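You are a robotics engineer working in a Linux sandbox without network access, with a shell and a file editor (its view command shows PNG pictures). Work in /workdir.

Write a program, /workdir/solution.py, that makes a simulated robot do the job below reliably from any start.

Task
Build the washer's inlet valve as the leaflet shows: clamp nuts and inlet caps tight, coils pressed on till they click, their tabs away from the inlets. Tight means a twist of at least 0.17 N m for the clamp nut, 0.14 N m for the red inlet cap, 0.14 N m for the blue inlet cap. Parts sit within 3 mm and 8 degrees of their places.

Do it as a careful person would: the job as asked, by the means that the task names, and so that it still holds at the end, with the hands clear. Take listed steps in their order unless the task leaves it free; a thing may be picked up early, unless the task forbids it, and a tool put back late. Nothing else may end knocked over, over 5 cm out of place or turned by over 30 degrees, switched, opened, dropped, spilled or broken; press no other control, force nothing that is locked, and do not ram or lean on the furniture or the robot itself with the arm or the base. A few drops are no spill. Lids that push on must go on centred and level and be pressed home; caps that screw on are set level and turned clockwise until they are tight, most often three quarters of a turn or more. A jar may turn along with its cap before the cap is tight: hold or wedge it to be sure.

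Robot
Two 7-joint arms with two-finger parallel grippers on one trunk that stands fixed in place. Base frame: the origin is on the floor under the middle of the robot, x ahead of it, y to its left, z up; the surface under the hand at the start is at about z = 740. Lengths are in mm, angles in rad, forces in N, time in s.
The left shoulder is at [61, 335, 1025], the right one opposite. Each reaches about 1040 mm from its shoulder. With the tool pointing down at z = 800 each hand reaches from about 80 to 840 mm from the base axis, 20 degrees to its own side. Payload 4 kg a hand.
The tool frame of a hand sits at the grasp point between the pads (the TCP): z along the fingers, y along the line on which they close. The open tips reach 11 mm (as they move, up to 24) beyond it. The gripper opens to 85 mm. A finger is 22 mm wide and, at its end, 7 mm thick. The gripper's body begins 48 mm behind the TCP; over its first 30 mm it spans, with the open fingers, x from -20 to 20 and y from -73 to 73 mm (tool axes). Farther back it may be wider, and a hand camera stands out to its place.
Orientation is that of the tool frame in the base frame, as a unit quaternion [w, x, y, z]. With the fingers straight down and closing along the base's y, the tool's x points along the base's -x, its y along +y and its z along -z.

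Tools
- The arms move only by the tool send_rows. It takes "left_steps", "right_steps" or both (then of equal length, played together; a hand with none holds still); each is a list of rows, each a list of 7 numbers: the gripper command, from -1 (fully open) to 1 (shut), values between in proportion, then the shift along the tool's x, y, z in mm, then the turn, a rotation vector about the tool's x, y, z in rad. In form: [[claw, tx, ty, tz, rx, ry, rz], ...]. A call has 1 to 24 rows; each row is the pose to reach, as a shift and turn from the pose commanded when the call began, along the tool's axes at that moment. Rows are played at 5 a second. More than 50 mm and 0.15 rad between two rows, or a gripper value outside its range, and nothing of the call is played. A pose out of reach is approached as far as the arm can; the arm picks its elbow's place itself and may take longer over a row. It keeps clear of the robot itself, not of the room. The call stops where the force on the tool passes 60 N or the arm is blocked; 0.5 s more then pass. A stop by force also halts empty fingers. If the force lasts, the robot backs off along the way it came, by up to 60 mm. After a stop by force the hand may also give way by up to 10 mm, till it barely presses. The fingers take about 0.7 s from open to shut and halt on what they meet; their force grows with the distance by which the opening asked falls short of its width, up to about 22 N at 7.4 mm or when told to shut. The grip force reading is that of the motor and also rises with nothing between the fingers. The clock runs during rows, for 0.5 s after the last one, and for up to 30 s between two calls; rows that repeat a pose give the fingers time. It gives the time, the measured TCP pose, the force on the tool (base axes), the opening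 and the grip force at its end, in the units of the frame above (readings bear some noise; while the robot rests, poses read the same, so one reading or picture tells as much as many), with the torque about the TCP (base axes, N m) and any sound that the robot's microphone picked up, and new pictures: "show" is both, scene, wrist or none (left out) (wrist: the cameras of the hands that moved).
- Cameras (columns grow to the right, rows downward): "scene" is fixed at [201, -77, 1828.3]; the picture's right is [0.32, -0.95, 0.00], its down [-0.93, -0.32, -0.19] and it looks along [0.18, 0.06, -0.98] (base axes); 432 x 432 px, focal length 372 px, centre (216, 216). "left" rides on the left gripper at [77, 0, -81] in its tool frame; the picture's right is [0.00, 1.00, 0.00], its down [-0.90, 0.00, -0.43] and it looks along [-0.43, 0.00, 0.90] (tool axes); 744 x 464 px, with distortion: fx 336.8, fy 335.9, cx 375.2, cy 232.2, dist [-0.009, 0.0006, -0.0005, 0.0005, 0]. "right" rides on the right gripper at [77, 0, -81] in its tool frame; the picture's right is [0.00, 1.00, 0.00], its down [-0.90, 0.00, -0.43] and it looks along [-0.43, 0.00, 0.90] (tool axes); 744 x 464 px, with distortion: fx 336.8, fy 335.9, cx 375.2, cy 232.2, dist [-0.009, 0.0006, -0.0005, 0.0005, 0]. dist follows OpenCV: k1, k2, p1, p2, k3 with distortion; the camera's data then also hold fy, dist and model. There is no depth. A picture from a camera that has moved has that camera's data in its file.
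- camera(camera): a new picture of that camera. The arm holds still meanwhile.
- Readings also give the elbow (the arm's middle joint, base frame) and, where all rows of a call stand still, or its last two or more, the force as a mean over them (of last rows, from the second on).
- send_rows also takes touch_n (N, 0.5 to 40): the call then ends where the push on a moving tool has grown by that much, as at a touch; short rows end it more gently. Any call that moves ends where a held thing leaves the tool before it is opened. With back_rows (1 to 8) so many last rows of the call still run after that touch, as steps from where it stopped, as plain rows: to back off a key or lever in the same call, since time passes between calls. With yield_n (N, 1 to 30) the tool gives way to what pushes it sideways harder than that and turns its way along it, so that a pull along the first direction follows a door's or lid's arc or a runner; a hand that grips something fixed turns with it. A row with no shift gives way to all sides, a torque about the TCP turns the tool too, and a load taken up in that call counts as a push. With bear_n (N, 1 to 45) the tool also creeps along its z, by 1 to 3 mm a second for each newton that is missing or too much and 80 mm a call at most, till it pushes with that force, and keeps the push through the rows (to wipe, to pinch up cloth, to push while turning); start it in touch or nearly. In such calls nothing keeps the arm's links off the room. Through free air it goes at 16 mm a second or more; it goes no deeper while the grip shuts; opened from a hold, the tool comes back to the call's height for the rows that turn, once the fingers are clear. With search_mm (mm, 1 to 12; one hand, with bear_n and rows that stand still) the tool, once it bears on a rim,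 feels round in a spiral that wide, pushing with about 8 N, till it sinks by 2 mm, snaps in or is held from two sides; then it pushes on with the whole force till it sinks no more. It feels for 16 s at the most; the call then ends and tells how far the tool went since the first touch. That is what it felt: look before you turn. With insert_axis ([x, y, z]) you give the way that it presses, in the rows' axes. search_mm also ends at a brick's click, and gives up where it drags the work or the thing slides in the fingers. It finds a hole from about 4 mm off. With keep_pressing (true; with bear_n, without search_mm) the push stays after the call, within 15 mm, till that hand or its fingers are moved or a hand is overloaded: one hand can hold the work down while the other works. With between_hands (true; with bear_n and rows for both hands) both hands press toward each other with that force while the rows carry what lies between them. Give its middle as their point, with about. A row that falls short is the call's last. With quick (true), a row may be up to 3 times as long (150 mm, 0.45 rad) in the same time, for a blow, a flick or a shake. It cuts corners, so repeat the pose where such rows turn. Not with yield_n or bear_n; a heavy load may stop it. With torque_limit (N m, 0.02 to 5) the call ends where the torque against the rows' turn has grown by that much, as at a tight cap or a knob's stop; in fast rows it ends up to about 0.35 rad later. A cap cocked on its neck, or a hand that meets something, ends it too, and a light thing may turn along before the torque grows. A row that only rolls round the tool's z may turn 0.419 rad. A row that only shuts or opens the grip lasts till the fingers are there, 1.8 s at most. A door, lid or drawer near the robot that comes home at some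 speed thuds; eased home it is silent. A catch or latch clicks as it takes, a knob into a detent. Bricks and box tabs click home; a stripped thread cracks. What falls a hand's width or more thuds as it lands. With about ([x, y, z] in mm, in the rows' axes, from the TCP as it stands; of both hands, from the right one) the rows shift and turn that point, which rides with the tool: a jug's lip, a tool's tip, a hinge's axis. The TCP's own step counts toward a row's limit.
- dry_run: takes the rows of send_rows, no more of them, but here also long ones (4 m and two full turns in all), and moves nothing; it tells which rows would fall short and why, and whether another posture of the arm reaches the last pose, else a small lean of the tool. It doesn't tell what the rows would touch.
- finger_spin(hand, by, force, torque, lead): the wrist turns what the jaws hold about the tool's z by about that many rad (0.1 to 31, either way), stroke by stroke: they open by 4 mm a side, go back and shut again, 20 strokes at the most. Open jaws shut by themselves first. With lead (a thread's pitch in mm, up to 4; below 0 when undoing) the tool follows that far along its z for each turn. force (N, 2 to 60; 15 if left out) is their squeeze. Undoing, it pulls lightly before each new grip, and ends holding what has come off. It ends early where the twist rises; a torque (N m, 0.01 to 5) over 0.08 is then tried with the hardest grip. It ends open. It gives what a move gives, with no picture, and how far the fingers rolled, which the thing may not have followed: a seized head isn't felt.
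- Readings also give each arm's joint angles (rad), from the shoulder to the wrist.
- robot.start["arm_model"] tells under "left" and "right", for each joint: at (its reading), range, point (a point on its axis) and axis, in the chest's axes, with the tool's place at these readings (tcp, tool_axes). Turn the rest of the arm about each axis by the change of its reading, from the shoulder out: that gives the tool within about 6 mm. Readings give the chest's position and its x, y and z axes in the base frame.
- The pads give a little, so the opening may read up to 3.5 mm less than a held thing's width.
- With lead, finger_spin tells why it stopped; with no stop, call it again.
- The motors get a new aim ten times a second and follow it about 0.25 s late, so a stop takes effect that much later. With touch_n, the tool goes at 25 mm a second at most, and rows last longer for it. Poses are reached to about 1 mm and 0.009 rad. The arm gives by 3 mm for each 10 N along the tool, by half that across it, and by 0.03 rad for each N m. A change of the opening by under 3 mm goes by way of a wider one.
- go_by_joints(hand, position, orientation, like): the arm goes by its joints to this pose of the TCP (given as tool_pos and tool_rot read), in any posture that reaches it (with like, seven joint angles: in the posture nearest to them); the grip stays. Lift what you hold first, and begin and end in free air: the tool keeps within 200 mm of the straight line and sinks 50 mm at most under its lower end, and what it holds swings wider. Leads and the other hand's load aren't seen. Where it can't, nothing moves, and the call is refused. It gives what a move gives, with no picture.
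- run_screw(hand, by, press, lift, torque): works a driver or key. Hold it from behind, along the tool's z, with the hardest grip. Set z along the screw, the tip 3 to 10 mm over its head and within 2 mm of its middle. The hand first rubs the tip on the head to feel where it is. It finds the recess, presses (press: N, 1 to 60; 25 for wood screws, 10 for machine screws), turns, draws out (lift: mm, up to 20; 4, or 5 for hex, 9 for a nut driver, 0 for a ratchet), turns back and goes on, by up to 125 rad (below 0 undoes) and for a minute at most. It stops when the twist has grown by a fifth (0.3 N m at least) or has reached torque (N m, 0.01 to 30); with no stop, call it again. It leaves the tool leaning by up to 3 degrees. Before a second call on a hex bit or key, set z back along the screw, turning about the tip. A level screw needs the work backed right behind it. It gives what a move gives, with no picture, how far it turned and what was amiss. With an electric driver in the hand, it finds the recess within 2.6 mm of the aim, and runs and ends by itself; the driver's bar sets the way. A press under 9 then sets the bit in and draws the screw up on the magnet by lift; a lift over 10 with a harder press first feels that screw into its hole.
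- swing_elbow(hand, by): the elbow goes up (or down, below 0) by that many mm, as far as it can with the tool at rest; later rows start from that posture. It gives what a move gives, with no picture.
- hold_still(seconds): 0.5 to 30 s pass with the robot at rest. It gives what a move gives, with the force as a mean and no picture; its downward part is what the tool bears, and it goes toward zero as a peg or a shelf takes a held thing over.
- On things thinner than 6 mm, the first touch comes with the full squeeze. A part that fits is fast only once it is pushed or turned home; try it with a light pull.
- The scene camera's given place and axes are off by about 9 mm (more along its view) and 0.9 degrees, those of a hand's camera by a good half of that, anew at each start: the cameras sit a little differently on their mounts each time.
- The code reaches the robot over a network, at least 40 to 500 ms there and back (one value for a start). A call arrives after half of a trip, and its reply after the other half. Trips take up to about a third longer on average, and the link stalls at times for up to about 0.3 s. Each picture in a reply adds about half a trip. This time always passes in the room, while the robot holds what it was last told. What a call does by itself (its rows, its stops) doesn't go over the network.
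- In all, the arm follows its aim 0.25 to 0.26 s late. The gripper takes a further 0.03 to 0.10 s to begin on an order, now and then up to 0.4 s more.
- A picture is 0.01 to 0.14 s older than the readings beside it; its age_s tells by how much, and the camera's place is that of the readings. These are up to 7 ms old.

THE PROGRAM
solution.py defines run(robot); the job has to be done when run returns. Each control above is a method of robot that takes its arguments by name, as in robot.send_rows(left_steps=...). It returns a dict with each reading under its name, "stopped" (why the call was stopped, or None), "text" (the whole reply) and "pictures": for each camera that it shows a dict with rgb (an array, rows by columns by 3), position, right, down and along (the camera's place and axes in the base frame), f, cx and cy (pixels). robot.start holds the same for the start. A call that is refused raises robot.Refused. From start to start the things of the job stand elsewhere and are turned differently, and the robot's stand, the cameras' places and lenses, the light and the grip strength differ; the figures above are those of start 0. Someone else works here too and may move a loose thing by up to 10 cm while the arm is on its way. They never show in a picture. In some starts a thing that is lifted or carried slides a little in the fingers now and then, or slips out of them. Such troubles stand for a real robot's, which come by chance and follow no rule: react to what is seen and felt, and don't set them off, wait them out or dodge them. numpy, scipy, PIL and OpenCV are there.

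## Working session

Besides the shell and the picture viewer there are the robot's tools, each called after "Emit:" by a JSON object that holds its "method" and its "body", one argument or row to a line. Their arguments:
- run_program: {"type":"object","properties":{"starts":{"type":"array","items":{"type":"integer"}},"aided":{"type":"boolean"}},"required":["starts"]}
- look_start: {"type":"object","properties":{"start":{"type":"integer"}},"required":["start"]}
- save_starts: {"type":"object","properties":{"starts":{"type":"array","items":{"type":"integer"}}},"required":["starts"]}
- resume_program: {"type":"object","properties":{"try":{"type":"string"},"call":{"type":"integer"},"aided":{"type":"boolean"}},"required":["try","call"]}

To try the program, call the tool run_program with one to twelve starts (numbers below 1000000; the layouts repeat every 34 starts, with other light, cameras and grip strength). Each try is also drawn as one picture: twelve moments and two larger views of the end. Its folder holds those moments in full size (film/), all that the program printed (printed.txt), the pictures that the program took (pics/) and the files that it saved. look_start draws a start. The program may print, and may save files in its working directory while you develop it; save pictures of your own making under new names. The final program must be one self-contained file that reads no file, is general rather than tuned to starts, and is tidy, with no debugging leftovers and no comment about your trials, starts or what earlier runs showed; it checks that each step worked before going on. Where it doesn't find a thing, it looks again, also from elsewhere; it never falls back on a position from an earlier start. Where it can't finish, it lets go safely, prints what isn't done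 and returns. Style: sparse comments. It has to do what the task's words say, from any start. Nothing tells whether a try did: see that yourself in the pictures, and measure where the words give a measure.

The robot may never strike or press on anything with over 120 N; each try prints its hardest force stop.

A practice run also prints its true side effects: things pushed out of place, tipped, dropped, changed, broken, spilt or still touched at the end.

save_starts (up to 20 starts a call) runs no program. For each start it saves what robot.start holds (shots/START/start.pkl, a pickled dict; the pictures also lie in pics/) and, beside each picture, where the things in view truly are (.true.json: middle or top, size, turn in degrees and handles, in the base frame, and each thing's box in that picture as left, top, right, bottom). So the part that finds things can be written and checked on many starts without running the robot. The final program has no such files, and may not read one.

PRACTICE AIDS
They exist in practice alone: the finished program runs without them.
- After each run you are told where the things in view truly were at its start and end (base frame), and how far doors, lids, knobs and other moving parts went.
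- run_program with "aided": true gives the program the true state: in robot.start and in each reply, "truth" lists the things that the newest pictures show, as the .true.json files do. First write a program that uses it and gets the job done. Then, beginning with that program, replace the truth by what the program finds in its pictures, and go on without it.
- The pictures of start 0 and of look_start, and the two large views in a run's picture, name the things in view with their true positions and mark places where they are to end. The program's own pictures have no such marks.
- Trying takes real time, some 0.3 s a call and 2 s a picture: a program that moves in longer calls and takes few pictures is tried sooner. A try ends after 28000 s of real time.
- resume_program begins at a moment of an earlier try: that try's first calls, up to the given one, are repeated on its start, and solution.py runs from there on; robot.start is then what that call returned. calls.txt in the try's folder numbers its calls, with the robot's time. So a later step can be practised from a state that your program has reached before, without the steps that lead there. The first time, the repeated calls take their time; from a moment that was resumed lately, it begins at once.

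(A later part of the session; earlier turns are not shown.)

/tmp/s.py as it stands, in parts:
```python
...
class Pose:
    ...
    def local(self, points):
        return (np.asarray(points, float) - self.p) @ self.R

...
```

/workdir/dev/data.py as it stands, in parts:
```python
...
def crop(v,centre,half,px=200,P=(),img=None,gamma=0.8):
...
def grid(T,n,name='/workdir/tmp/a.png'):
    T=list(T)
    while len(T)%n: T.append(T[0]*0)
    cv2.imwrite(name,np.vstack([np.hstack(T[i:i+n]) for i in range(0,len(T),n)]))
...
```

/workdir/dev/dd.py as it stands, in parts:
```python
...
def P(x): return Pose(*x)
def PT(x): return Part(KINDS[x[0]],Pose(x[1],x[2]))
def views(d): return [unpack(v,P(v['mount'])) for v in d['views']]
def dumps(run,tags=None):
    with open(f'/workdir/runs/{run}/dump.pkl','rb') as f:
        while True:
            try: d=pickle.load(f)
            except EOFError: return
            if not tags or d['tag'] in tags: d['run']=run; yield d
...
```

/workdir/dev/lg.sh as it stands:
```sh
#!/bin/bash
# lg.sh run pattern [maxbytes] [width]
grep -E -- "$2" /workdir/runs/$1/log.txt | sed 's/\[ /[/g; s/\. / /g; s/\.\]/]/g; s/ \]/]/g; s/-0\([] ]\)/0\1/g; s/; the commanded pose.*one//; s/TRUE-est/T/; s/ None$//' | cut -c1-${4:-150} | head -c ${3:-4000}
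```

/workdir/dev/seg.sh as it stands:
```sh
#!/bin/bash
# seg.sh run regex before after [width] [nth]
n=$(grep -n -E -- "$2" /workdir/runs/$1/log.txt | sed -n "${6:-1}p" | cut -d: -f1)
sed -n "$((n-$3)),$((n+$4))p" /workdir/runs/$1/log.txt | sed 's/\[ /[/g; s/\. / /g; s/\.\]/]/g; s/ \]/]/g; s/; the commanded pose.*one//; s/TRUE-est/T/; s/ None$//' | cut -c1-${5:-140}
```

```bash
cd /workdir/runs; for r in 027_* 022_*; do echo -n "$r: "; grep -E "verify (diaphragm|plunger|filter)" $r/log.txt | head -6 | sed -E 's/.*verify ([a-z])[a-z ]* share ([0-9.]+).*TRUE-est \[ *([-0-9.]+) +([-0-9.]+) +([-0-9.]+) *\].*/\1 \2 z\5;/' | tr '\n' ' '; echo; done; grep -h -E "^[0-9]+ [0-9]+ feel" 027_start{21,25,28,33,8,17,22,30,18}/log.txt 022_*/log.txt | cut -d' ' -f3- | tr '\n' ';'
```

```text
027_start10: d 0.76 z-2.1; d 0.65 z-2.1; d 0.72 z-2.1; p 0.72 z-1.7; p 0.62 z-2.1; p 0.61 z-3.7; 
027_start17: d 0.71 z0.6; d 0.73 z0.6; d 0.72 z0.6; p 0.80 z1.; p 0.84 z1.; p 0.80 z1.; 
027_start18: d 0.71 z-0.5; d 0.71 z-0.5; d 0.67 z-0.5; p 0.75 z-0.1; p 0.75 z-0.1; p 0.75 z-0.1; 
027_start21: d 0.67 z-0.; d 0.70 z-0.; d 0.69 z-0.; p 0.86 z0.4; p 0.81 z0.4; p 0.88 z0.4; 
027_start22: d 0.70 z-0.5; d 0.72 z-0.5; d 0.70 z-0.5; p 0.51 z0.9; p 0.84 z-0.1; p 0.80 z-0.1; 
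027_start25: d 0.73 z-0.4; d 0.74 z0.2; d 0.74 z-0.4; p 0.74 z-0.; p 0.77 z0.6; p 0.76 z-0.; 
027_start28: d 0.73 z-1.3; d 0.76 z-1.3; d 0.72 z-1.3; p 0.84 z-0.9; p 0.84 z-0.9; p 0.59 z-0.9; 
027_start30: d 0.69 z-0.5; d 0.73 z-0.5; d 0.75 z-0.5; p 0.88 z-0.1; p 0.84 z-0.1; p 0.86 z-0.1; 
027_start33: d 0.69 z-1.; d 0.66 z-1.; d 0.67 z-1.; p 0.83 z-0.6; p 0.87 z-0.6; p 0.72 z0.4; 
027_start8: d 0.73 z-0.2; d 0.70 z-0.2; d 0.72 z-0.2; p 0.84 z0.2; p 0.63 z0.2; p 0.83 z0.2; 
022_start18: d 0.75 z-0.3; d 0.68 z-0.3; d 0.72 z-0.3; p 0.75 z0.1; 
022_start22: d 0.73 z-0.8; d 0.73 z-0.8; 
022_start23: d 0.73 z-0.8; d 0.71 z-0.8; d 0.75 z-0.8; p 0.79 z-0.4; p 0.81 z-0.4; p 0.88 z-0.4; 
022_start24: d 0.71 z-0.5; d 0.69 z-0.5; d 0.69 z-0.5; p 0.87 z-0.1; p 0.73 z-0.1; p 0.91 z-0.1; 
022_start26: d 0.63 z-0.4; d 0.74 z-0.4; d 0.67 z-0.4; p 0.86 z0.; p 0.86 z0.; p 0.84 z0.; 
022_start27: d 0.69 z-0.8; d 0.71 z-0.8; d 0.72 z-0.8; p 0.85 z-0.4; p 0.87 z-0.4; p 0.88 z-0.4; 
022_start29: d 0.71 z-0.8; d 0.71 z-0.8; d 0.70 z-0.8; p 0.87 z0.1; p 0.87 z0.1; p 0.87 z-0.4; 
022_start30: d 0.72 z-0.4; d 0.71 z-0.4; d 0.69 z-0.4; p 0.84 z-0.; p 0.55 z-0.; 
022_start31: d 0.70 z-0.2; d 0.70 z-0.2; d 0.57 z0.8; p 0.81 z0.2; p 0.66 z1.2; p 0.82 z0.2; 
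022_start32: d 0.74 z-0.3; d 0.73 z-0.3; d 0.69 z-0.3; p 0.81 z0.1; p 0.77 z0.1; p 0.66 z1.1; 
feel plunger -0.52;feel plunger guide -0.12;feel plunger guide -0.32;feel plunger guide -0.02;feel plunger -4.69;feel plunger -4.89;feel plunger guide -0.99;feel plunger guide -1.09;feel diaphragm -4.87;feel plunger -0.87;feel plunger guide -0.87;feel plunger -0.51;feel plunger guide -0.01;feel plunger guide 0.09;feel plunger guide -0.11;feel plunger guide 0.71;feel plunger guide 0.61;feel plunger guide 0.71;feel plunger -0.33;feel plunger guide -0.40;feel plunger guide -0.30;feel plunger -0.65;feel plunger -0.75;feel plunger guide -0.35;feel plunger guide -0.45;feel plunger guide -0.35;feel plunger -5.24;feel filter screen -0.73;feel plunger -0.67;feel plunger guide -0.19;feel plunger -3.57;feel plunger -5.14;feel plunger -5.74;feel plunger -5.74;feel diaphragm -0.76;feel plunger -0.26;feel plunger guide -0.32;feel filter screen -0.62;feel plunger -0.40;
```

```bash
cd /workdir/dev; ./lg.sh 027_start10 'calibrate|sharpen|valve' 1500 170; ./seg.sh 027_start10 'touch plunger' 0 14 170; echo; ./lg.sh 027_start22 'seat [3-9]|SETBACK|verify plunger|feel|touch plunger|held plunger|press' 9000 170 | sed -n '/seat 3/,/seat 9/p'
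```

```text
0 0 valve [583.6 11.8 752] 0.5675982
14 25 calibrate left [2.6 -1.3 3] [7.4 4 -6.2] 0.68
29 48 calibrate right [2.5 -1.5 0.6] [1.3 -1.5 3.7] 0.72
66 83 sharpen right [0 0 -0.1] 0.41 [-0.6 -0.5 0] 0.72
105 122 sharpen left [-0.1 0 -0.9] 0.45 [-1 -0.3 0.4] 0.54
213 314 touch plunger [-0.4 -0.7 3] entry 5.90 F [-0.6 0.1 -0.3]
214 316 press 5 {} [-0.4 -0.7 2.8] F [-0.8 0.3 4.1]
215 333 press 6 {'search_mm': 2.5} [-2.4 0.7 -1.7] F [2.7 -2 7]
221 339 verify plunger share 0.72 [-0.1 -0.5 0] T [-1.5 -0.4 -1.7] tilt 0
232 353 feel plunger -2.46
233 355 SETBACK the plunger did not stay on its seat
244 368 feel plunger -2.46
255 388 seek plunger [63.3 23.4 2.2] tilt 47 sc 59 fit 0.38 seen 0.33 lead 1
331 454 survey 27 16 of 16 MB 312
339 497 measure plunger [-212.9 -100.3 -0.7] tilt 0 sc 78 fit 0.20 seen 1.00 lead 0 last 0.21 shift [-0 -0.3 -0.3] T [0.5 -1.6 -1.5] tilt 0
343 505 grasp right gap 8.10 of 8 err [-1.5 0.3 1.7] lean 0 F [-0.4 -0.2 -0.2] rest
344 506 draw in [-211.3 -98.7 23.5] [70.7 -33 0] 0
348 514 held plunger share 0.79 shift [0.3 -0 0] [0 -0 0] gap 8.10 T [-0.4 0.3 0.5] tilt 0
352 519 touch plunger [-0.4 1 12.1] entry 5.90 F [0.8 -0.1 0.6]
353 521 press 5 {} [0.2 -0.1 11.1] F [-2 -2.1 5.4]

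254 360 == seat 3 plunger
268 379 held plunger share 0.69 shift [0 0 0] [0 0 0] gap 8.10 T [0.2 0.2 0.3] tilt 1
276 387 touch plunger [0.6 -0.7 3.7] entry 5.90 F [0.5 -0.4 0.3]
277 389 press 5 {} [0.8 -0.2 2.9] F [-1.1 0.5 4.2]
278 406 press 6 {'search_mm': 2.5} [1.4 0.8 -0.9] F [-5.7 -2.6 8.5]
284 413 verify plunger share 0.51 [0.6 -0.2 0] T [1.9 2 0.9] tilt 14
295 426 feel plunger -0.33
296 428 == seat 4 plunger
310 447 held plunger share 0.65 shift [-0.1 0 0] [0 0 0] gap 8.10 T [-0.4 0.1 0.5] tilt 1
318 456 touch plunger [-0.4 -1 -0.2] entry 5.90 F [0 -0.1 0.3]
319 458 press 5 {} [-0.5 -1.1 -0.3] F [-0.1 2 7]
323 462 verify plunger share 0.84 [0 -1.1 0] T [-0.1 -1 -0.1] tilt 0
323 462 == seat 5 plunger
337 482 held plunger share 0.79 shift [0.2 0 0] [0 0 0] gap 7.80 T [-0.2 -0.1 0.9] tilt 1
345 492 touch plunger [0.4 0 2.1] entry 5.90 F [0.3 -0.1 0.2]
346 494 press 5 {} [0.7 -0.1 -0.4] F [0.6 -1 3.8]
352 500 verify plunger share 0.80 [0.7 0 0] T [-0.1 1 -0.1] tilt 0
352 500 == seat 6 plunger guide
366 520 held plunger guide share 0.87 shift [0 0 0] [0 0 0] gap 12.90 T [0.2 0.5 0.7] tilt 0
374 528 touch plunger guide [0.8 0.1 17.9] entry 14.30 F [-0.9 1.1 1.2]
375 530 press 5 {} [0.8 0.5 17] F [1.5 1.2 5.3]
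376 538 press 6 {'search_mm': 2.5} [3.5 8.7 10] F [-0.4 0.5 1.8]
377 556 press 6 {'search_mm': 2.5} [5.2 9.4 9.6] F [-1.5 -1 6.4]
381 560 held plunger guide share 0.83 shift [-0.1 0 0] [0 0 0] gap 12.90 T [0.4 -0.5 0] tilt 0
385 564 touch plunger guide [0.8 0.4 22] entry 14.30 F [0.5 0.3 -0.6]
386 566 press 5 {} [1.4 1.2 20] F [1.6 1.5 3.9]
387 568 press 5 {} [0.6 -0.1 18.1] F [1.7 1.5 2.5]
388 569 press 5 {} [1 1 16.5] F [1.4 2.2 3.3]
389 571 press 5 {} [0.9 1.2 16.1] F [1.8 3.2 4.3]
390 588 press 6 {'search_mm': 2.5} [-2.2 4.1 15] F [-0.1 3 5]
394 592 held plunger guide share 0.85 shift [0 0 0] [0 0 0] gap 12.90 T [-0.2 -0.2 0.8] tilt 1
398 597 touch plunger guide [0.8 -0.3 23.2] entry 14.30 F [-0.5 0.4 1.5]
399 598 press 5 {} [1.4 0.8 21.1] F [0.5 3.7 5.5]
400 600 press 5 {} [1.5 1.2 20.6] F [0.6 3.7 3.8]
401 604 press 6 {'search_mm': 2.5} [0.4 4.7 7.6] F [-0.8 0.3 0.9]
402 621 press 6 {'search_mm': 2.5} [1.9 5 7.3] F [-1.2 -0.9 5]
403 623 SETBACK the plunger guide does not go home
407 627 held plunger guide share 0.86 shift [-0.2 0 0] [0 0 0] gap 12.90 T [0 -0.5 0.2] tilt 0
435 671 held plunger guide share 0.79 shift [-0.3 0 0] [0 0 0] gap 12.60 T [0.1 0.1 1.2] tilt 0
443 680 touch plunger guide [0.2 -0.7 8] entry 14.30 F [0.5 -1.1 0.3]
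444 681 press 5 {} [0.5 -0.8 7.7] F [-1 0.1 5.4]
445 687 press 6 {'search_mm': 2.5} [0.8 -0.4 -0.5] F [0.5 0.5 0.3]
448 691 verify plunger guide share 0.87 [0.9 -0.6 0] T [0.9 -1 0.6] tilt 0
448 691 == seat 7 plunger guide
462 711 held plunger guide share 0.83 shift [-0.1 0 0] [0 0 0] gap 12.80 T [0.1 0.4 0.1] tilt 0
470 721 touch plunger guide [-0.5 0 0.2] entry 14.30 F [-0.4 0.2 0.8]
471 723 press 5 {} [-0.1 -0.5 0.1] F [-1 1.1 3.8]
476 728 verify plunger guide share 0.84 [0.1 -0.5 0] T [-0.1 0 0.6] tilt 0
476 728 == seat 8 plunger guide
491 752 held plunger guide share 0.80 shift [0 0 0] [0 0 0] gap 12.60 T [0.1 0.1 0.8] tilt 0
499 762 touch plunger guide [0.4 0.7 0.4] entry 14.30 F [-0.2 -0.1 0.5]
500 764 press 5 {} [0.7 0.3 0.3] F [-0.7 0.8 5]
506 770 verify plunger guide share 0.81 [0.8 0 0] T [0.9 0 0.6] tilt 0
506 770 == seat 9 retainer plate
```

```bash
cd /workdir/runs; grep -E "verify (diaphragm|plunger share|filter)" 02[2-7]_*/log.txt | grep -v -E "tilt (0|1|179|180)$" | grep -v 027_start10 | sed 's/\/log.txt//; s/TRUE-est/T/' | cut -c1-140; cat ../dev/dd.py ../dev/log.py
```

```text
022_start31:192 331 verify diaphragm share 0.57 [-0.3 0.3 0. ] T [-0.1 0.2 0.8] tilt 5
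022_start31:279 515 verify plunger share 0.66 [ 0.8 0. -0. ] T [ 2.9 -0.8 1.2] tilt 14
022_start32:275 450 verify plunger share 0.66 [ 1. -0.3 -0. ] T [0.9 0.9 1.1] tilt 5
026_start18:349 1068 verify plunger share 0.65 [0.2 0.4 0. ] T [-2.1 2. 1.1] tilt 18
027_start22:284 413 verify plunger share 0.51 [ 0.6 -0.2 0. ] T [1.9 2. 0.9] tilt 14
027_start33:343 661 verify plunger share 0.72 [0.9 0.3 0. ] T [-0.1 0.9 0.4] tilt 6
from data import *
from plan import *
def P(x): return Pose(*x)
def PT(x): return Part(KINDS[x[0]],Pose(x[1],x[2]))
def views(d): return [unpack(v,P(v['mount'])) for v in d['views']]
def dumps(run,tags=None):
    with open(f'/workdir/runs/{run}/dump.pkl','rb') as f:
        while True:
            try: d=pickle.load(f)
            except EOFError: return
            if not tags or d['tag'] in tags: d['run']=run; yield d
def runs(prefix): return sorted(os.path.basename(d) for d in glob.glob(f'/workdir/runs/{prefix}_*') if os.path.exists(d+'/dump.pkl'))
def over(v,kind,pose,half=28,px=300,step=1.5): return crop(v,pose(kind.middle),half,px,pose(outline(kind.solids,pose.local(v.pose.p),step)[0]))
import pickle, time, resource, os  #LOG
np.set_printoptions(precision=1, suppress=True, linewidth=200)  #LOG
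class Spy:  #LOG
    truth, calls, clock, last = [], 0, 0, None  #LOG
    def __init__(self, robot): self.r = robot  #LOG
    def __getattr__(self, name):  #LOG
        a = getattr(self.r, name)  #LOG
        if name in ('start', 'Refused'): return a  #LOG
        def call(**k):  #LOG
            Spy.calls += 1; r = a(**k); Spy.truth = r.get('truth') or Spy.truth; Spy.clock = r.get('time', Spy.clock); Spy.last = r  #LOG
            if r.get('stopped') and 'by as much as was asked' not in r['stopped'] or r.get('heard'): log('   !', name, r.get('stopped'), r.get('heard'))  #LOG
            return r  #LOG
        return call  #LOG
def log(*a):  #LOG
    with open('log.txt', 'a') as f: print('%d %.0f' % (Spy.calls, Spy.clock), ' '.join(' '.join('%.2f' % x if isinstance(x, float) else str(x) for x in a).split()), file=f)  #LOG
def tell(part):  #LOG
    return '%s %s tilt %.0f sc %.0f fit %.2f seen %.2f lead %.0f' % (part.kind.name, part.centre, angle(part.pose.axis, Z), part.score, part.fit, part.seen, part.lead)  #LOG
def true(arm, kind, pose):  #LOG
    c = pose(kind.middle + (6 * X if kind in COILS else 0)); ts = [t for t in Spy.truth if t['name'].split()[-1] == kind.name.split()[-1]]  #LOG
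    if not ts: return ''  #LOG
    t = min(ts, key=lambda t: np.linalg.norm(arm.frame.local(t['centre']) - c))  #LOG
    return 'TRUE-est %s tilt %s' % (arm.frame.local(t['centre']) - c, t['tilt'])  #LOG
def dump(tag, views=(), **k):  #LOG
    pack = lambda x: (x.p, x.R) if isinstance(x, Pose) else KINDS.index(x) if isinstance(x, Kind) else (KINDS.index(x.kind), x.pose.p, x.pose.R) if isinstance(x, Part) else [pack(y) for y in x] if isinstance(x, list) else x  #LOG
    V = [dict(png=cv2.imencode('.png', v.rgb)[1], f=v.f, c=v.c, gap=v.gap, tool=pack(v.tool), mount=pack(v.tool.inverse() @ v.pose)) for v in views]  #LOG
    with open('dump.pkl', 'ab') as f: pickle.dump(dict(tag=tag, call=Spy.calls, views=V, truth=Spy.truth, **{a: pack(b) for a, b in k.items()}), f)  #LOG
```

```bash
cd /workdir/dev; cat view.py; cat arm.py
```

```text
from shapes import *  #DEV


# ---------------------------------------------------------------- pictures

CAMERA = Pose((77, 0, -81), np.array([[0, 1, 0], [-0.90259, 0, -0.43051], [-0.43051, 0, 0.90259]]).T)


def tip_reach(gap):
    return np.sqrt(57.15 ** 2 - (gap / 2 - 5.2) ** 2) - 32.5


@functools.lru_cache(2)
def straightening(fx, fy, cx, cy, dist, size):
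    K = np.array([[fx, 0, cx], [0, fy, cy], [0, 0, 1]])
    return cv2.initUndistortRectifyMap(K, np.array(dist), None, K, size, cv2.CV_16SC2)


def sample(image, uv):
    flat = np.ascontiguousarray(uv, np.float32).reshape(-1, uv.shape[-2], 2)
    out = cv2.remap(image, flat, None, cv2.INTER_LINEAR, borderMode=cv2.BORDER_CONSTANT)
    return out.reshape(uv.shape[:-1] + image.shape[2:])


def blurred(image, sigma):
    return cv2.GaussianBlur(image, (0, 0), sigma)


def finger_hulls(gap):
    y, z = gap / 2, tip_reach(gap)
    pad = lattice((-11, 11), (y, y + 7.5), (z - 38, z))
    backing = lattice((-11, 11), (y + 2, y + 14), (z - 44, z - 6))
    links = np.vstack([lattice((-20, 20), (y, y + 32), (z - 50, z - 37)), lattice((-20, 20), (0, 73), (-70, -50))])
    return [hull * [1, side, 1] for hull in (pad, backing, links) for side in (1, -1)]


class View:
    """A hand camera's picture with the distortion taken out."""

    def __init__(self, picture, gap):
        self.f = np.array([picture['f'], picture.get('fy', picture['f'])])
        self.c = np.array([picture['cx'], picture['cy']])
        self.size = picture['rgb'].shape[1::-1]
        maps = straightening(*self.f, *self.c, tuple(picture.get('dist', np.zeros(5))), self.size)
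        self.rgb = cv2.remap(picture['rgb'], *maps, cv2.INTER_CUBIC, borderMode=cv2.BORDER_REPLICATE)
        U, _, V = np.linalg.svd(np.array([picture['right'], picture['down'], picture['along']]).T)
        self.given, self.gap = Pose(picture['position'], U @ V), gap

    def place(self, tool, mount, margin=3):
        """Sets where the picture was taken from, and masks the fingers."""
        self.tool, self.pose = tool, tool @ mount
        self.free = np.zeros(self.size[::-1], np.uint8)
        self.free[3:-3, 3:-3] = 1
        for hull in finger_hulls(self.gap):
            corners = cv2.convexHull(np.int32(self.project(hull, mount).clip(-9000, 9000)))
            cv2.fillConvexPoly(self.free, corners, 0)
            cv2.polylines(self.free, [corners], True, 0, 2 * margin)
        return self

    def project(self, points, pose=None):
        q = (pose or self.pose).local(points)
        return q[..., :2] / np.maximum(q[..., 2:], 1) * self.f + self.c

    def rays(self, uv):
        q = (uv - self.c) / self.f
        return unit(np.concatenate([q, np.ones_like(q[..., :1])], -1)) @ self.pose.R.T

    def sees(self, points):
        return sample(self.free, self.project(np.atleast_2d(points))) > 0

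    def match(self, points, tangents, reach):
        """For each edge point: the nearest clear edge in the picture, its normal and its weight."""
        uv = self.project(points)
        along = unit(self.project(points + 0.1 * tangents) - uv)
        normal = along[:, ::-1] * [1, -1]
        steps = np.arange(-reach - 2, reach + 2.1, 0.5)
        line = uv[:, None] + steps[:, None] * normal[:, None]
        profile = sum(sample(self.rgb, line + d * along[:, None]).astype(np.float32) for d in (-1.2, -0.4, 0.4, 1.2)) / 4
        profile = (profile[:, :-2] + 2 * profile[:, 1:-1] + profile[:, 2:]) / 4
        slope = np.linalg.norm(profile[:, 2:] - profile[:, :-2], axis=2) / (profile.mean((1, 2))[:, None] + 25)
        steps, before, here, after = steps[3:-3], slope[:, :-2], slope[:, 1:-1], slope[:, 2:]
        merit = np.sqrt(here) * np.exp(-0.5 * (steps / (0.6 * reach)) ** 2) * (here >= before) * (here > after)
        best = np.arange(len(uv)), merit.argmax(1)
        before, here, after = before[best], here[best], after[best]
        offset = steps[best[1]] + 0.25 * np.clip((before - after) / np.minimum(before - 2 * here + after, -1e-9), -1, 1)
        weight = (merit[best] > 0) * np.clip((here - 0.02) / 0.08, 0, 1) * self.sees(points)
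        return uv + offset[:, None] * normal, normal, weight


class Edges:
    """The edges of some solids, paired with those that a picture shows near them."""

    def __init__(self, view, solids, pose, reach, step, screens=()):
        eye = view.pose.p
        points, tangents, marked = outline(solids, pose.local(eye), step)
        seen, sight = view.sees(pose(points)), pose(points) - eye
        for others, place in screens:
            seen &= cast(others, place.local(eye), unit(sight) @ place.R)[0] > np.linalg.norm(sight, axis=1) - 2
        seen[0] = True
        self.view, self.points, self.worth = view, points[seen], 0.4 + 0.6 * marked[seen]
        self.found, self.normal, weight = view.match(pose(self.points), tangents[seen] @ pose.R.T, reach)
        self.weight = weight * self.worth

    def misses(self, pose, camera=None):
        return ((self.view.project(pose(self.points), camera) - self.found) * self.normal).sum(1)


# ---------------------------------------------------------------- the valve and the leaflet

PAINT = np.full((TABLE + 1, 3), 100.0)
PAINT[[SLATE, WHITE, RED, BLUE, GREEN, MAT, TABLE, BLACK]] = [
    (70, 72, 80), (170, 165, 155), (140, 30, 30), (30, 60, 120), (50, 120, 60), (85, 105, 130), (115, 118, 110), (40, 40, 40)]


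def valve_pattern(eye, step):
    rays = unit(lattice(np.arange(-80, 81, step), np.arange(-135, 136, step), [BASE_TOP]) - eye)
    depth, material = cast(VALVE, eye, rays)
    depth = np.where(material < 0, -eye[2] / rays[:, 2], depth)
    return eye + depth[:, None] * rays, np.where(material < 0, MAT, material)


def placed(points, tries, z):
    """The points shifted and turned by each row (x, y, yaw) of tries."""
    points, tries = np.float32(points), np.float32(tries)
    c, s = np.cos(np.radians(tries[:, 2:3])), np.sin(np.radians(tries[:, 2:3]))
    x, y = points[:, 0], points[:, 1]
    return np.stack([tries[:, :1] + c * x - s * y, tries[:, 1:2] + s * x + c * y, z + points[:, 2] + 0 * c], -1)


def likeness(view, blur):
    """A function that correlates the picture's colours at some places with those of given materials."""
    image = np.dstack([blurred(np.log(view.rgb + np.float32(15)), blur), view.free])

    def score(places, materials):
        seen = sample(image, view.project(places))
        weight = seen[..., 3:]
        a, b = (c - (c * weight).sum(1, keepdims=True) / (weight.sum(1, keepdims=True) + 1e-3)
                for c in (seen[..., :3], np.float32(np.log(PAINT[materials] + 15))))
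        a, b = (c - 0.6 * c.mean(2, keepdims=True) for c in (a, b))
        aa, bb, ab = ((c * weight).sum((1, 2)) for c in (a * a, b * b, a * b))
        return ab / np.sqrt(aa * bb + 1e-3) * np.sqrt(weight.mean((1, 2)))
    return score


def find_pattern(views, points, materials, z, tries, spread):
    """The (x, y, yaw) at which a pattern best fits the views, and how well."""
    def scores(blur):
        scorers = [likeness(view, blur) for view in views]
        return lambda rows: sum(score(placed(points, rows, z), materials) for score in scorers) / len(views)
    score = scores(5)
    coarse = np.concatenate([score(tries[i:i + 400]) for i in range(0, len(tries), 400)])
    del score
    return climb(scores(3), tries[coarse.argmax()], spread)


def find_valve(views, z):
    tries = lattice(np.arange(320, 780, 14), np.arange(-260, 300, 14), np.arange(-40, 41, 10))
    (x, y, yaw), score = find_pattern(views, *valve_pattern(5000 * Z, 11), z, tries, (8, 8, 5))
    return Pose((x, y, z), spin(yaw)), score


def calibrate(views, mount, rough):
    """Corrects the valve's frame and the camera's mount together. Also gives the share of edges that fit."""
    x = np.zeros(10)
    if rough:
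        patterns = [(view, likeness(view, 2.5), *valve_pattern(view.pose.p, 7)) for view in views]
        x[[0, 1, 3, 4, 5, 6]] = climb(lambda rows: sum(
            score(placed(points, rows, 0) - (rows[:, 3:] @ view.pose.R.T)[:, None], materials)
            for view, score, points, materials in patterns), np.zeros(6), (5, 5, 1.5, 4, 4, 6), 10, 64)[0]
    for reach in (6, 4, 3, 2, 2) if rough else (4, 2, 2):
        for view in views:
            view.pose = view.tool @ mount.nudged(x[4:])
        edges = [Edges(view, solids, Pose(x[:3], spin(x[3])), reach, step)
                 for view in views for solids, step in ((VALVE, 4), (BOARD + RINGS, 8))]

        def misses(x):
            valve, camera = Pose(x[:3], spin(x[3])), mount.nudged(x[4:])
            return np.concatenate([e.misses(valve, e.view.tool @ camera) for e in edges])
        x = least_squares(misses, x, np.concatenate([e.weight for e in edges]), reach / 3,
                          np.array([0.01, 0.01, 0.1, 0.01, 0.04, 0.04, 0.04, 4, 4, 4]))
    fit = np.concatenate([e.weight for e in edges]) @ np.exp(-misses(x) ** 2) / sum(e.worth.sum() for e in edges)
    return Pose(x[:3], spin(x[3])), mount.nudged(x[4:]), fit


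def find_leaflet(views):
    """Finds the sheet by the three dark drawings along its foot."""
    sheet = lattice([0], np.arange(-205, 206, 10), np.arange(4, 100, 10))
    y, z = sheet[:, 1:].T
    ink = np.select([(abs(y + 125) < 65) & (abs(z - 45) < 36), np.hypot((y - 26) / 58, (z - 42 - 0.2 * (y - 26)) / 28) < 1,
                     np.hypot((y - 152) / 44, (z - 40) / 24) < 1], [SLATE, SLATE, STEEL], WHITE)
    front = lattice((-6, -16), np.arange(-220, 221, 10), [0])
    points, materials = np.vstack([sheet @ leaflet_pose(0, 0, 0).R.T, front]), np.r_[ink, np.full(len(front), TABLE)]
    tries = lattice(np.arange(130, 330, 12), np.arange(-180, 181, 15), np.arange(-28, 29, 4))
    place, score = find_pattern(views, points, materials, TABLE_Z, tries, (7, 9, 3))
    for reach in (5, 3):
        edges = [Edges(view, LEAFLET, leaflet_pose(*place), reach, 8) for view in views]
        weights = np.concatenate([e.weight * (e.points[:, 0] < 1) for e in edges])
        place = place + least_squares(lambda x: np.concatenate([e.misses(leaflet_pose(*place + x)) for e in edges]),
                                      np.zeros(3), weights, reach / 3, np.ones(3))
    return leaflet_pose(*place), score
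from view import *  #DEV


# ---------------------------------------------------------------- arms

UPPER_ARM, FOREARM, WRIST = 420.9, 314.4, 309.4


def facing(yaw, pitch=0.0):
    """Tool axes: fingers down, camera on the robot's side at yaw 0; pitch lowers the camera."""
    return spin(yaw) @ turn(-Y * np.radians(pitch)) @ DOWN


def lean_and_yaw(R):
    lean = unit(np.array([R[1, 2], -R[0, 2], 0])) * np.arccos(np.clip(-R[2, 2], -1, 1))
    return lean, heading(-(turn(-lean) @ R)[:, 0])


class Arm:
    """One arm. Its poses are told in self.frame, which becomes the valve's once that is found."""

    def __init__(self, robot, name):
        self.robot, self.name = robot, name
        self.side = 1 if name == 'left' else -1
        chest = Pose(robot.start['chest position'], np.array(robot.start['chest axes']).T)
        self.shoulder = self.shoulder_in_base = chest(robot.start['arm_model'][name]['point'][1])
        self.frame, self.mount, self.sightings = Pose(), CAMERA, []
        self.opening, self.heard, self.denied, self.first_views = 85.0, '', [], []
        self.note(robot.start)

    def note(self, reply):
        def read(key):
            return np.array(reply[f'{self.name}_{key}'], float)
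        self.reading = Pose(read('tool_pos'), Rotation.from_quat(np.roll(read('tool_rot'), -1)).as_matrix())
        self.pose = self.frame.inverse() @ self.reading
        self.force, self.gap, self.joints = read('contact_force'), float(read('finger_gap')), read('joint angles')
        self.heard += str(reply.get('heard') or '')
        return reply

    def reframe(self, change):
        self.frame, self.pose = self.frame @ change, change.inverse() @ self.pose
        self.shoulder = self.frame.local(self.shoulder_in_base)

    def situate(self, view):
        """The camera's given place is steadier than the tool's reading, but is offset in the base's and the tool's axes."""
        pairs, tool = self.sightings[:17], view.given @ CAMERA.inverse()
        offsets = np.linalg.lstsq(np.vstack([np.c_[np.eye(3), seen.R] for seen, _ in pairs] + [0.15 * np.eye(6)]),
                                  np.concatenate([seen.p - read.p for seen, read in pairs] + [np.zeros(6)]), rcond=None)[0]
        tool = tool.moved(-offsets[:3] - tool.R @ offsets[3:])
        return view.place(self.frame.inverse() @ tool, self.mount, 16 if self.mount is CAMERA else 3)

    def look(self, picture=None):
        view = View(picture or self.robot.camera(camera=self.name)['pictures'][self.name], self.gap)
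        self.sightings.append((view.given @ CAMERA.inverse(), self.reading))
        self.pose = self.situate(view).tool
        return view

    def posture(self, pose):
        """Joint angles that give this pose with the elbow up, or None beyond the arm's length."""
        wrist = pose.p - WRIST * pose.axis - self.shoulder
        span = np.linalg.norm(wrist)
        if not 262 < span < UPPER_ARM + FOREARM - 8:
            return None
        lift = np.arccos(wrist[2] / span) - np.arccos((UPPER_ARM ** 2 + span ** 2 - FOREARM ** 2) / (2 * UPPER_ARM * span))
        bend = np.arccos((span ** 2 - UPPER_ARM ** 2 - FOREARM ** 2) / (2 * UPPER_ARM * FOREARM))
        R = (spin(heading(wrist)) @ turn(Y * (lift + bend))).T @ pose.R
        k = 1 if R[0, 2] >= 0 else -1
        return np.array([-self.side * np.radians(heading(self.frame.R @ wrist)), lift, 0, bend,
                         self.side * np.arctan2(k * R[1, 2], k * R[0, 2]), k * np.arccos(np.clip(R[2, 2], -1, 1)),
                         self.side * np.arctan2(k * R[2, 1], -k * R[2, 0]) % (2 * np.pi) - np.pi])

    def bearing(self, pose):
        return heading(pose.p - WRIST * pose.axis - self.shoulder)

    def roll(self, pose):
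        """Where the pose lies in the wrist's one turn, 0 to 360 degrees."""
        return self.side * (lean_and_yaw(pose.R)[1] - self.bearing(pose)) % 360

    def reaches(self, pose):
        """Whether a pose lies within the joints' ranges, clear of the trunk, and far from those that were denied."""
        joints, wrist = self.posture(pose), self.frame(pose.p - WRIST * pose.axis)
        return (joints is not None and abs(joints[5]) < 1.95 and abs(joints[0]) < 1.6 and 12 < self.roll(pose) < 348
                and wrist[0] > 112 and np.hypot(*(wrist - self.shoulder_in_base * [1, -1, 1])[:2]) > 160
                and not any(np.hypot(*(pose.p - other.p)[:2]) < 40 and (pose.R * other.R).sum() > 2.96 for other in self.denied))

    def effort(self, pose):
        """A cost that grows toward the limits of the joints and toward a straight wrist."""
        joints = self.posture(pose)
        return (max(0, abs(joints[5]) - 1.5) * 6 + max(0, 0.45 - abs(joints[5])) * 12 + max(0, 0.8 - joints[3]) * 5
                + max(0, joints[3] - 2.2) * 6 + abs(joints[4]) + max(0, abs(self.roll(pose) - 180) - 130) / 20)

    def path(self, start, goal, step=45.0, swing=0.135):
        ends = [np.r_[e.p, lean_and_yaw(e.R)[0], np.radians(self.bearing(e) + self.side * self.roll(e))]
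                for e in (start, goal)]
        if abs(ends[1][6] - ends[0][6]) > 6:
            ends[1][6] -= 2 * np.pi * np.sign(ends[1][6] - ends[0][6])
        change = ends[1] - ends[0]
        count = max(np.linalg.norm(change[:3]) / step, (np.linalg.norm(change[3:6]) + abs(change[6])) / swing, 1)
        return [Pose(x[:3], turn(x[3:6]) @ turn(Z * x[6]) @ DOWN)
                for x in np.linspace(*ends, int(np.ceil(count)) + 1)[1:]]

    def rows(self, start, poses):
        rows, last = [], np.zeros(3)
        for pose in poses:
            vector = turn_between(start.R, pose.R)
            last = min(vector, vector - 2 * np.pi * unit(vector), key=lambda v: np.linalg.norm(v - last))
            rows.append([1 - 2 * float(self.opening) / 85, *start.local(pose.p).tolist(), *last.tolist()])
        return {f'{self.name}_steps': rows}

    def can_play(self, poses):
        few = poses[::-(len(poses) // 20 + 1)][::-1]
        try:
            return 'fall short' not in self.robot.dry_run(**self.rows(self.pose, few))['text']
        except self.robot.Refused:
            return False

    def play(self, poses, **options):
        start, reply = self.pose, None
        for i in range(0, len(poses), 22):
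            reply = self.note(self.robot.send_rows(**self.rows(start, poses[i:i + 22]), **options))
            if reply['stopped']:
                break
            start = poses[i:i + 22][-1]
        return reply

    def go(self, goal, step=45.0, **options):
        return self.play(self.path(self.pose, goal, step), **options)

    def settle(self, goal):
        for _ in range(3):
            if np.linalg.norm(goal.p - self.pose.p) > 0.3 or np.linalg.norm(turn_between(goal.R, self.pose.R)) > 0.005:
                self.go(goal, 10, touch_n=6)

    def grip(self, opening):
        self.opening = np.clip(opening, 0, 85)
        return self.play([self.pose])

    def twist(self, by, lead, **options):
        reply = self.note(self.robot.finger_spin(hand=self.name, by=by, lead=lead, **options))
        self.opening = min(self.gap, 85)
        return abs(float(reply.get('fingers rolled') or 0)), reply['stopped'] or ''

    def winding(self):
        """How far the joints have strayed from the plain posture."""
        like = self.posture(self.pose)
        return 0 if like is None or abs(like[5]) < 0.4 else np.abs(like - self.joints)[:6].max()

    def straighten(self):
        """Brings the elbow up and unwinds the joints, the tool ending where it is."""
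        if self.winding() > 0.6:
            rotation = np.roll(Rotation.from_matrix(self.reading.R).as_quat(), 1)
            with contextlib.suppress(self.robot.Refused):
                self.note(self.robot.go_by_joints(hand=self.name, position=self.reading.p.tolist(),
                                                  orientation=rotation.tolist(), like=self.posture(self.pose).tolist()))
```

```bash
cd /workdir/dev; for x in "022_start31 279" "022_start32 275" "026_start18 349" "027_start33 343"; do set -- $x; echo "-- $1"; ./seg.sh $1 "^$2 [0-9]+ verify" 4 1 130;  ./lg.sh $1 'touch plunger guide|SETBACK.*guide' 600 100; done
cat > tq.py <<'E'
from dd import *
ims=[]
for run,call in [('027_start22',284),('022_start31',279),('026_start18',349),('022_start32',275),('027_start33',343),('027_start22',323)]:
    for d in dumps(run,['verify']):
        if d['call']==call:
            v=views(d)[0]; seat=PT(d['seat'])
            ims.append(crop(v,seat.centre-8*Z,30,330,np.zeros((1,3))))
            print([ (t['name'],t['centre'],t.get('size'),t['tilt']) for t in d['truth'] if np.linalg.norm(P(d['frame']).local(t['centre'])-seat.centre)<20])
grid(ims,3,'/workdir/tmp/a.png')
E
grep -n "def grid" -A6 data.py; grep -n "def crop" -A10 data.py
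```

```text
-- 022_start31
264 477 held plunger share 0.73 shift [-0.1 -0 -0] [-0 -0 0] gap 8.00 T [0.6 0.5 0.4] tilt 0
272 489 touch plunger [0.5 0.1 4] entry 5.90 F [-1.2 0 0.9]
273 491 press 5 {} [0.7 -0.1 3.6] F [-1.1 0.2 4.2]
274 508 press 6 {'search_mm': 2.5} [1.5 0.3 -1.4] F [-3.3 2.7 7.8]
279 515 verify plunger share 0.66 [0.8 0 -0] T [2.9 -0.8 1.2] tilt 14
290 532 feel plunger -0.26
341 619 touch plunger guide [-0.7 -0.5 0.4] entry 14.30 F [0.3 0.4 0.5]
372 676 touch plunger guide [1.2 -0.3 17.5] entry 14.30 F [1 0.4 1.7]
416 772 touch plunger guide [-0.3 0.2 0.5] entry 14.30 F [-0.1 0.6 1.3]
-- 022_start32
259 413 held plunger share 0.63 shift [0.1 0 0] [-0 0 -0] gap 8.30 T [-0 -0.8 1.2] tilt 0
267 423 touch plunger [1.6 -0.4 3.8] entry 5.90 F [-1.5 0.4 0.7]
268 426 press 5 {} [1.8 -0.8 3.3] F [-1.3 0.4 4.9]
269 442 press 6 {'search_mm': 2.5} [2 0.2 -2.2] F [-6.8 1.1 7]
275 450 verify plunger share 0.66 [1 -0.3 -0] T [0.9 0.9 1.1] tilt 5
285 465 feel plunger -0.40
309 507 touch plunger guide [1 0 0.8] entry 14.30 F [-0.5 -0.2 -0.1]
338 554 touch plunger guide [1.2 0 0.3] entry 14.30 F [0.3 0.3 -0.2]
367 600 touch plunger guide [-0.7 0.6 8.5] entry 14.30 F [-0.6 0.7 0.4]
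-- 026_start18
343 1028 press 5 {} [2.2 0.2 9] F [1.9 2.1 4.7]
344 1044 ! send_rows stopped in row 6 (left hand): it sank and bears again, or is held from two sides
344 1044 press 6 {'search_mm': 2.5} [-2.8 3.3 2.7] F [0.2 -0.3 1.3]
345 1062 press 6 {'search_mm': 2.5} [-4.4 4.5 -1.7] F [-4.4 -1.7 6.9]
349 1068 verify plunger share 0.65 [0.2 0.4 0] T [-2.1 2 1.1] tilt 18
360 1084 feel plunger -0.34
-- 027_start33
327 622 held plunger share 0.61 shift [0.4 -0 0] [-0 -0 0] gap 7.70 T [-5.9 -13 -6.9] tilt 0
335 633 touch plunger [0.5 0 3.7] entry 5.90 F [-0.7 1.7 0.5]
336 636 press 5 {} [1 -0.3 3.3] F [-0.7 0.3 4.1]
337 653 press 6 {'search_mm': 2.5} [-0.6 1.9 -1.9] F [-1.5 -3.6 6.4]
343 661 verify plunger share 0.72 [0.9 0.3 0] T [-0.1 0.9 0.4] tilt 6
354 679 feel plunger -0.87
378 724 touch plunger guide [0.8 1 8.4] entry 14.30 F [-0.2 -0.7 0.8]
406 779 touch plunger guide [0 -1.3 7.1] entry 14.30 F [0.4 -0.2 0.2]
436 834 touch plunger guide [0.6 0.4 0.6] entry 14.30 F [-0.3 0.4 0.5]
36:def grid(T,n,name='/workdir/tmp/a.png'):
37-    T=list(T)
38-    while len(T)%n: T.append(T[0]*0)
39-    cv2.imwrite(name,np.vstack([np.hstack(T[i:i+n]) for i in range(0,len(T),n)]))
40-def kind_of(name):
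41-    import parts as P
42-    n=name.split()
26:def crop(v,centre,half,px=200,P=(),img=None,gamma=0.8):
27-    u=v.project(np.array(centre,float)); s=px/(2*half*v.f[0]/v.pose.local(centre)[2])
28-    A=np.array([[1/s,0,u[0]-px/2/s],[0,1/s,u[1]-px/2/s]])
29-    im=cv2.warpAffine(v.rgb[...,::-1] if img is None else img,A,(px,px),flags=cv2.INTER_CUBIC|cv2.WARP_INVERSE_MAP)
30-    im=(255*(im/255.)**gamma).astype('uint8')
31-    if im.ndim==2: im=np.dstack([im]*3)
32-    if len(P):
33-        for q in (v.project(P)-u)*s+px/2:
34-            if abs(q).max()<2*px: cv2.circle(im,tuple(int(x*16) for x in q),10,(255,0,255),-1,cv2.LINE_AA,4)
35-    return np.ascontiguousarray(im[::-1,::-1])
36-def grid(T,n,name='/workdir/tmp/a.png'):
```

```bash
cd /workdir/dev; python3 tq.py; grep -h -E "touch plunger \[|press . .* |verify plunger share" ../runs/02[27]_*/log.txt | grep -A3 "touch plunger \[" | grep -E "touch plunger \[" | sed -E 's/.*\[ *([-0-9.]+) +([-0-9.]+) +([-0-9.]+) *\] entry.*/\3/' | sort -n | tr '\n' ' '
```

```text
[('steel plunger', [512.0, -40.0, 811.0], [8.0, 8.0, 25.0], 14), ('rubber diaphragm', [510.0, -42.0, 798.0], [24.0, 24.0, 12.0], 0)]
[('rubber diaphragm', [511.0, 10.0, 798.0], [24.0, 24.0, 12.0], 0), ('steel plunger', [513.0, 9.0, 811.0], [8.0, 8.0, 25.0], 14)]
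[('rubber diaphragm', [510.0, 59.0, 798.0], [24.0, 24.0, 12.0], 0), ('steel plunger', [508.0, 60.0, 811.0], [8.0, 8.0, 25.0], 18)]
[('steel plunger', [561.0, -87.0, 811.0], [8.0, 8.0, 25.0], 5), ('rubber diaphragm', [561.0, -88.0, 798.0], [24.0, 24.0, 12.0], 0)]
[('rubber diaphragm', [610.0, 63.0, 798.0], [24.0, 24.0, 12.0], 0), ('steel plunger', [610.0, 63.0, 811.0], [8.0, 8.0, 25.0], 6)]
[('rubber diaphragm', [510.0, -90.0, 798.0], [24.0, 24.0, 12.0], 0), ('steel plunger', [510.0, -91.0, 810.0], [8.0, 8.0, 25.0], 0)]
-1.9 -1.7 -0.8 -0.5 -0.2 -0.2 -0.2 -0.2 -0.2 -0.2 -0.1 -0.1 -0.1 -0.1 -0.1 -0.1 -0.1 -0. -0. 0. 0. 0.1 0.1 0.2 0.8 1. 2.1 2.2 2.3 2.5 2.6 2.6 2.7 2.9 2.9 2.9 2.9 3. 3. 3. 3. 3.1 3.1 3.2 3.2 3.3 3.3 3.4 3.5 3.7 3.7 3.8 3.9 4. 4.1 4.2 4.6 5.9 9. 10.3 11.2 12.1 12.7 13.2 13.2 13.7 13.9 13.9 14. 20.6 21.3 23. 23.3 24.7 24.7 
```

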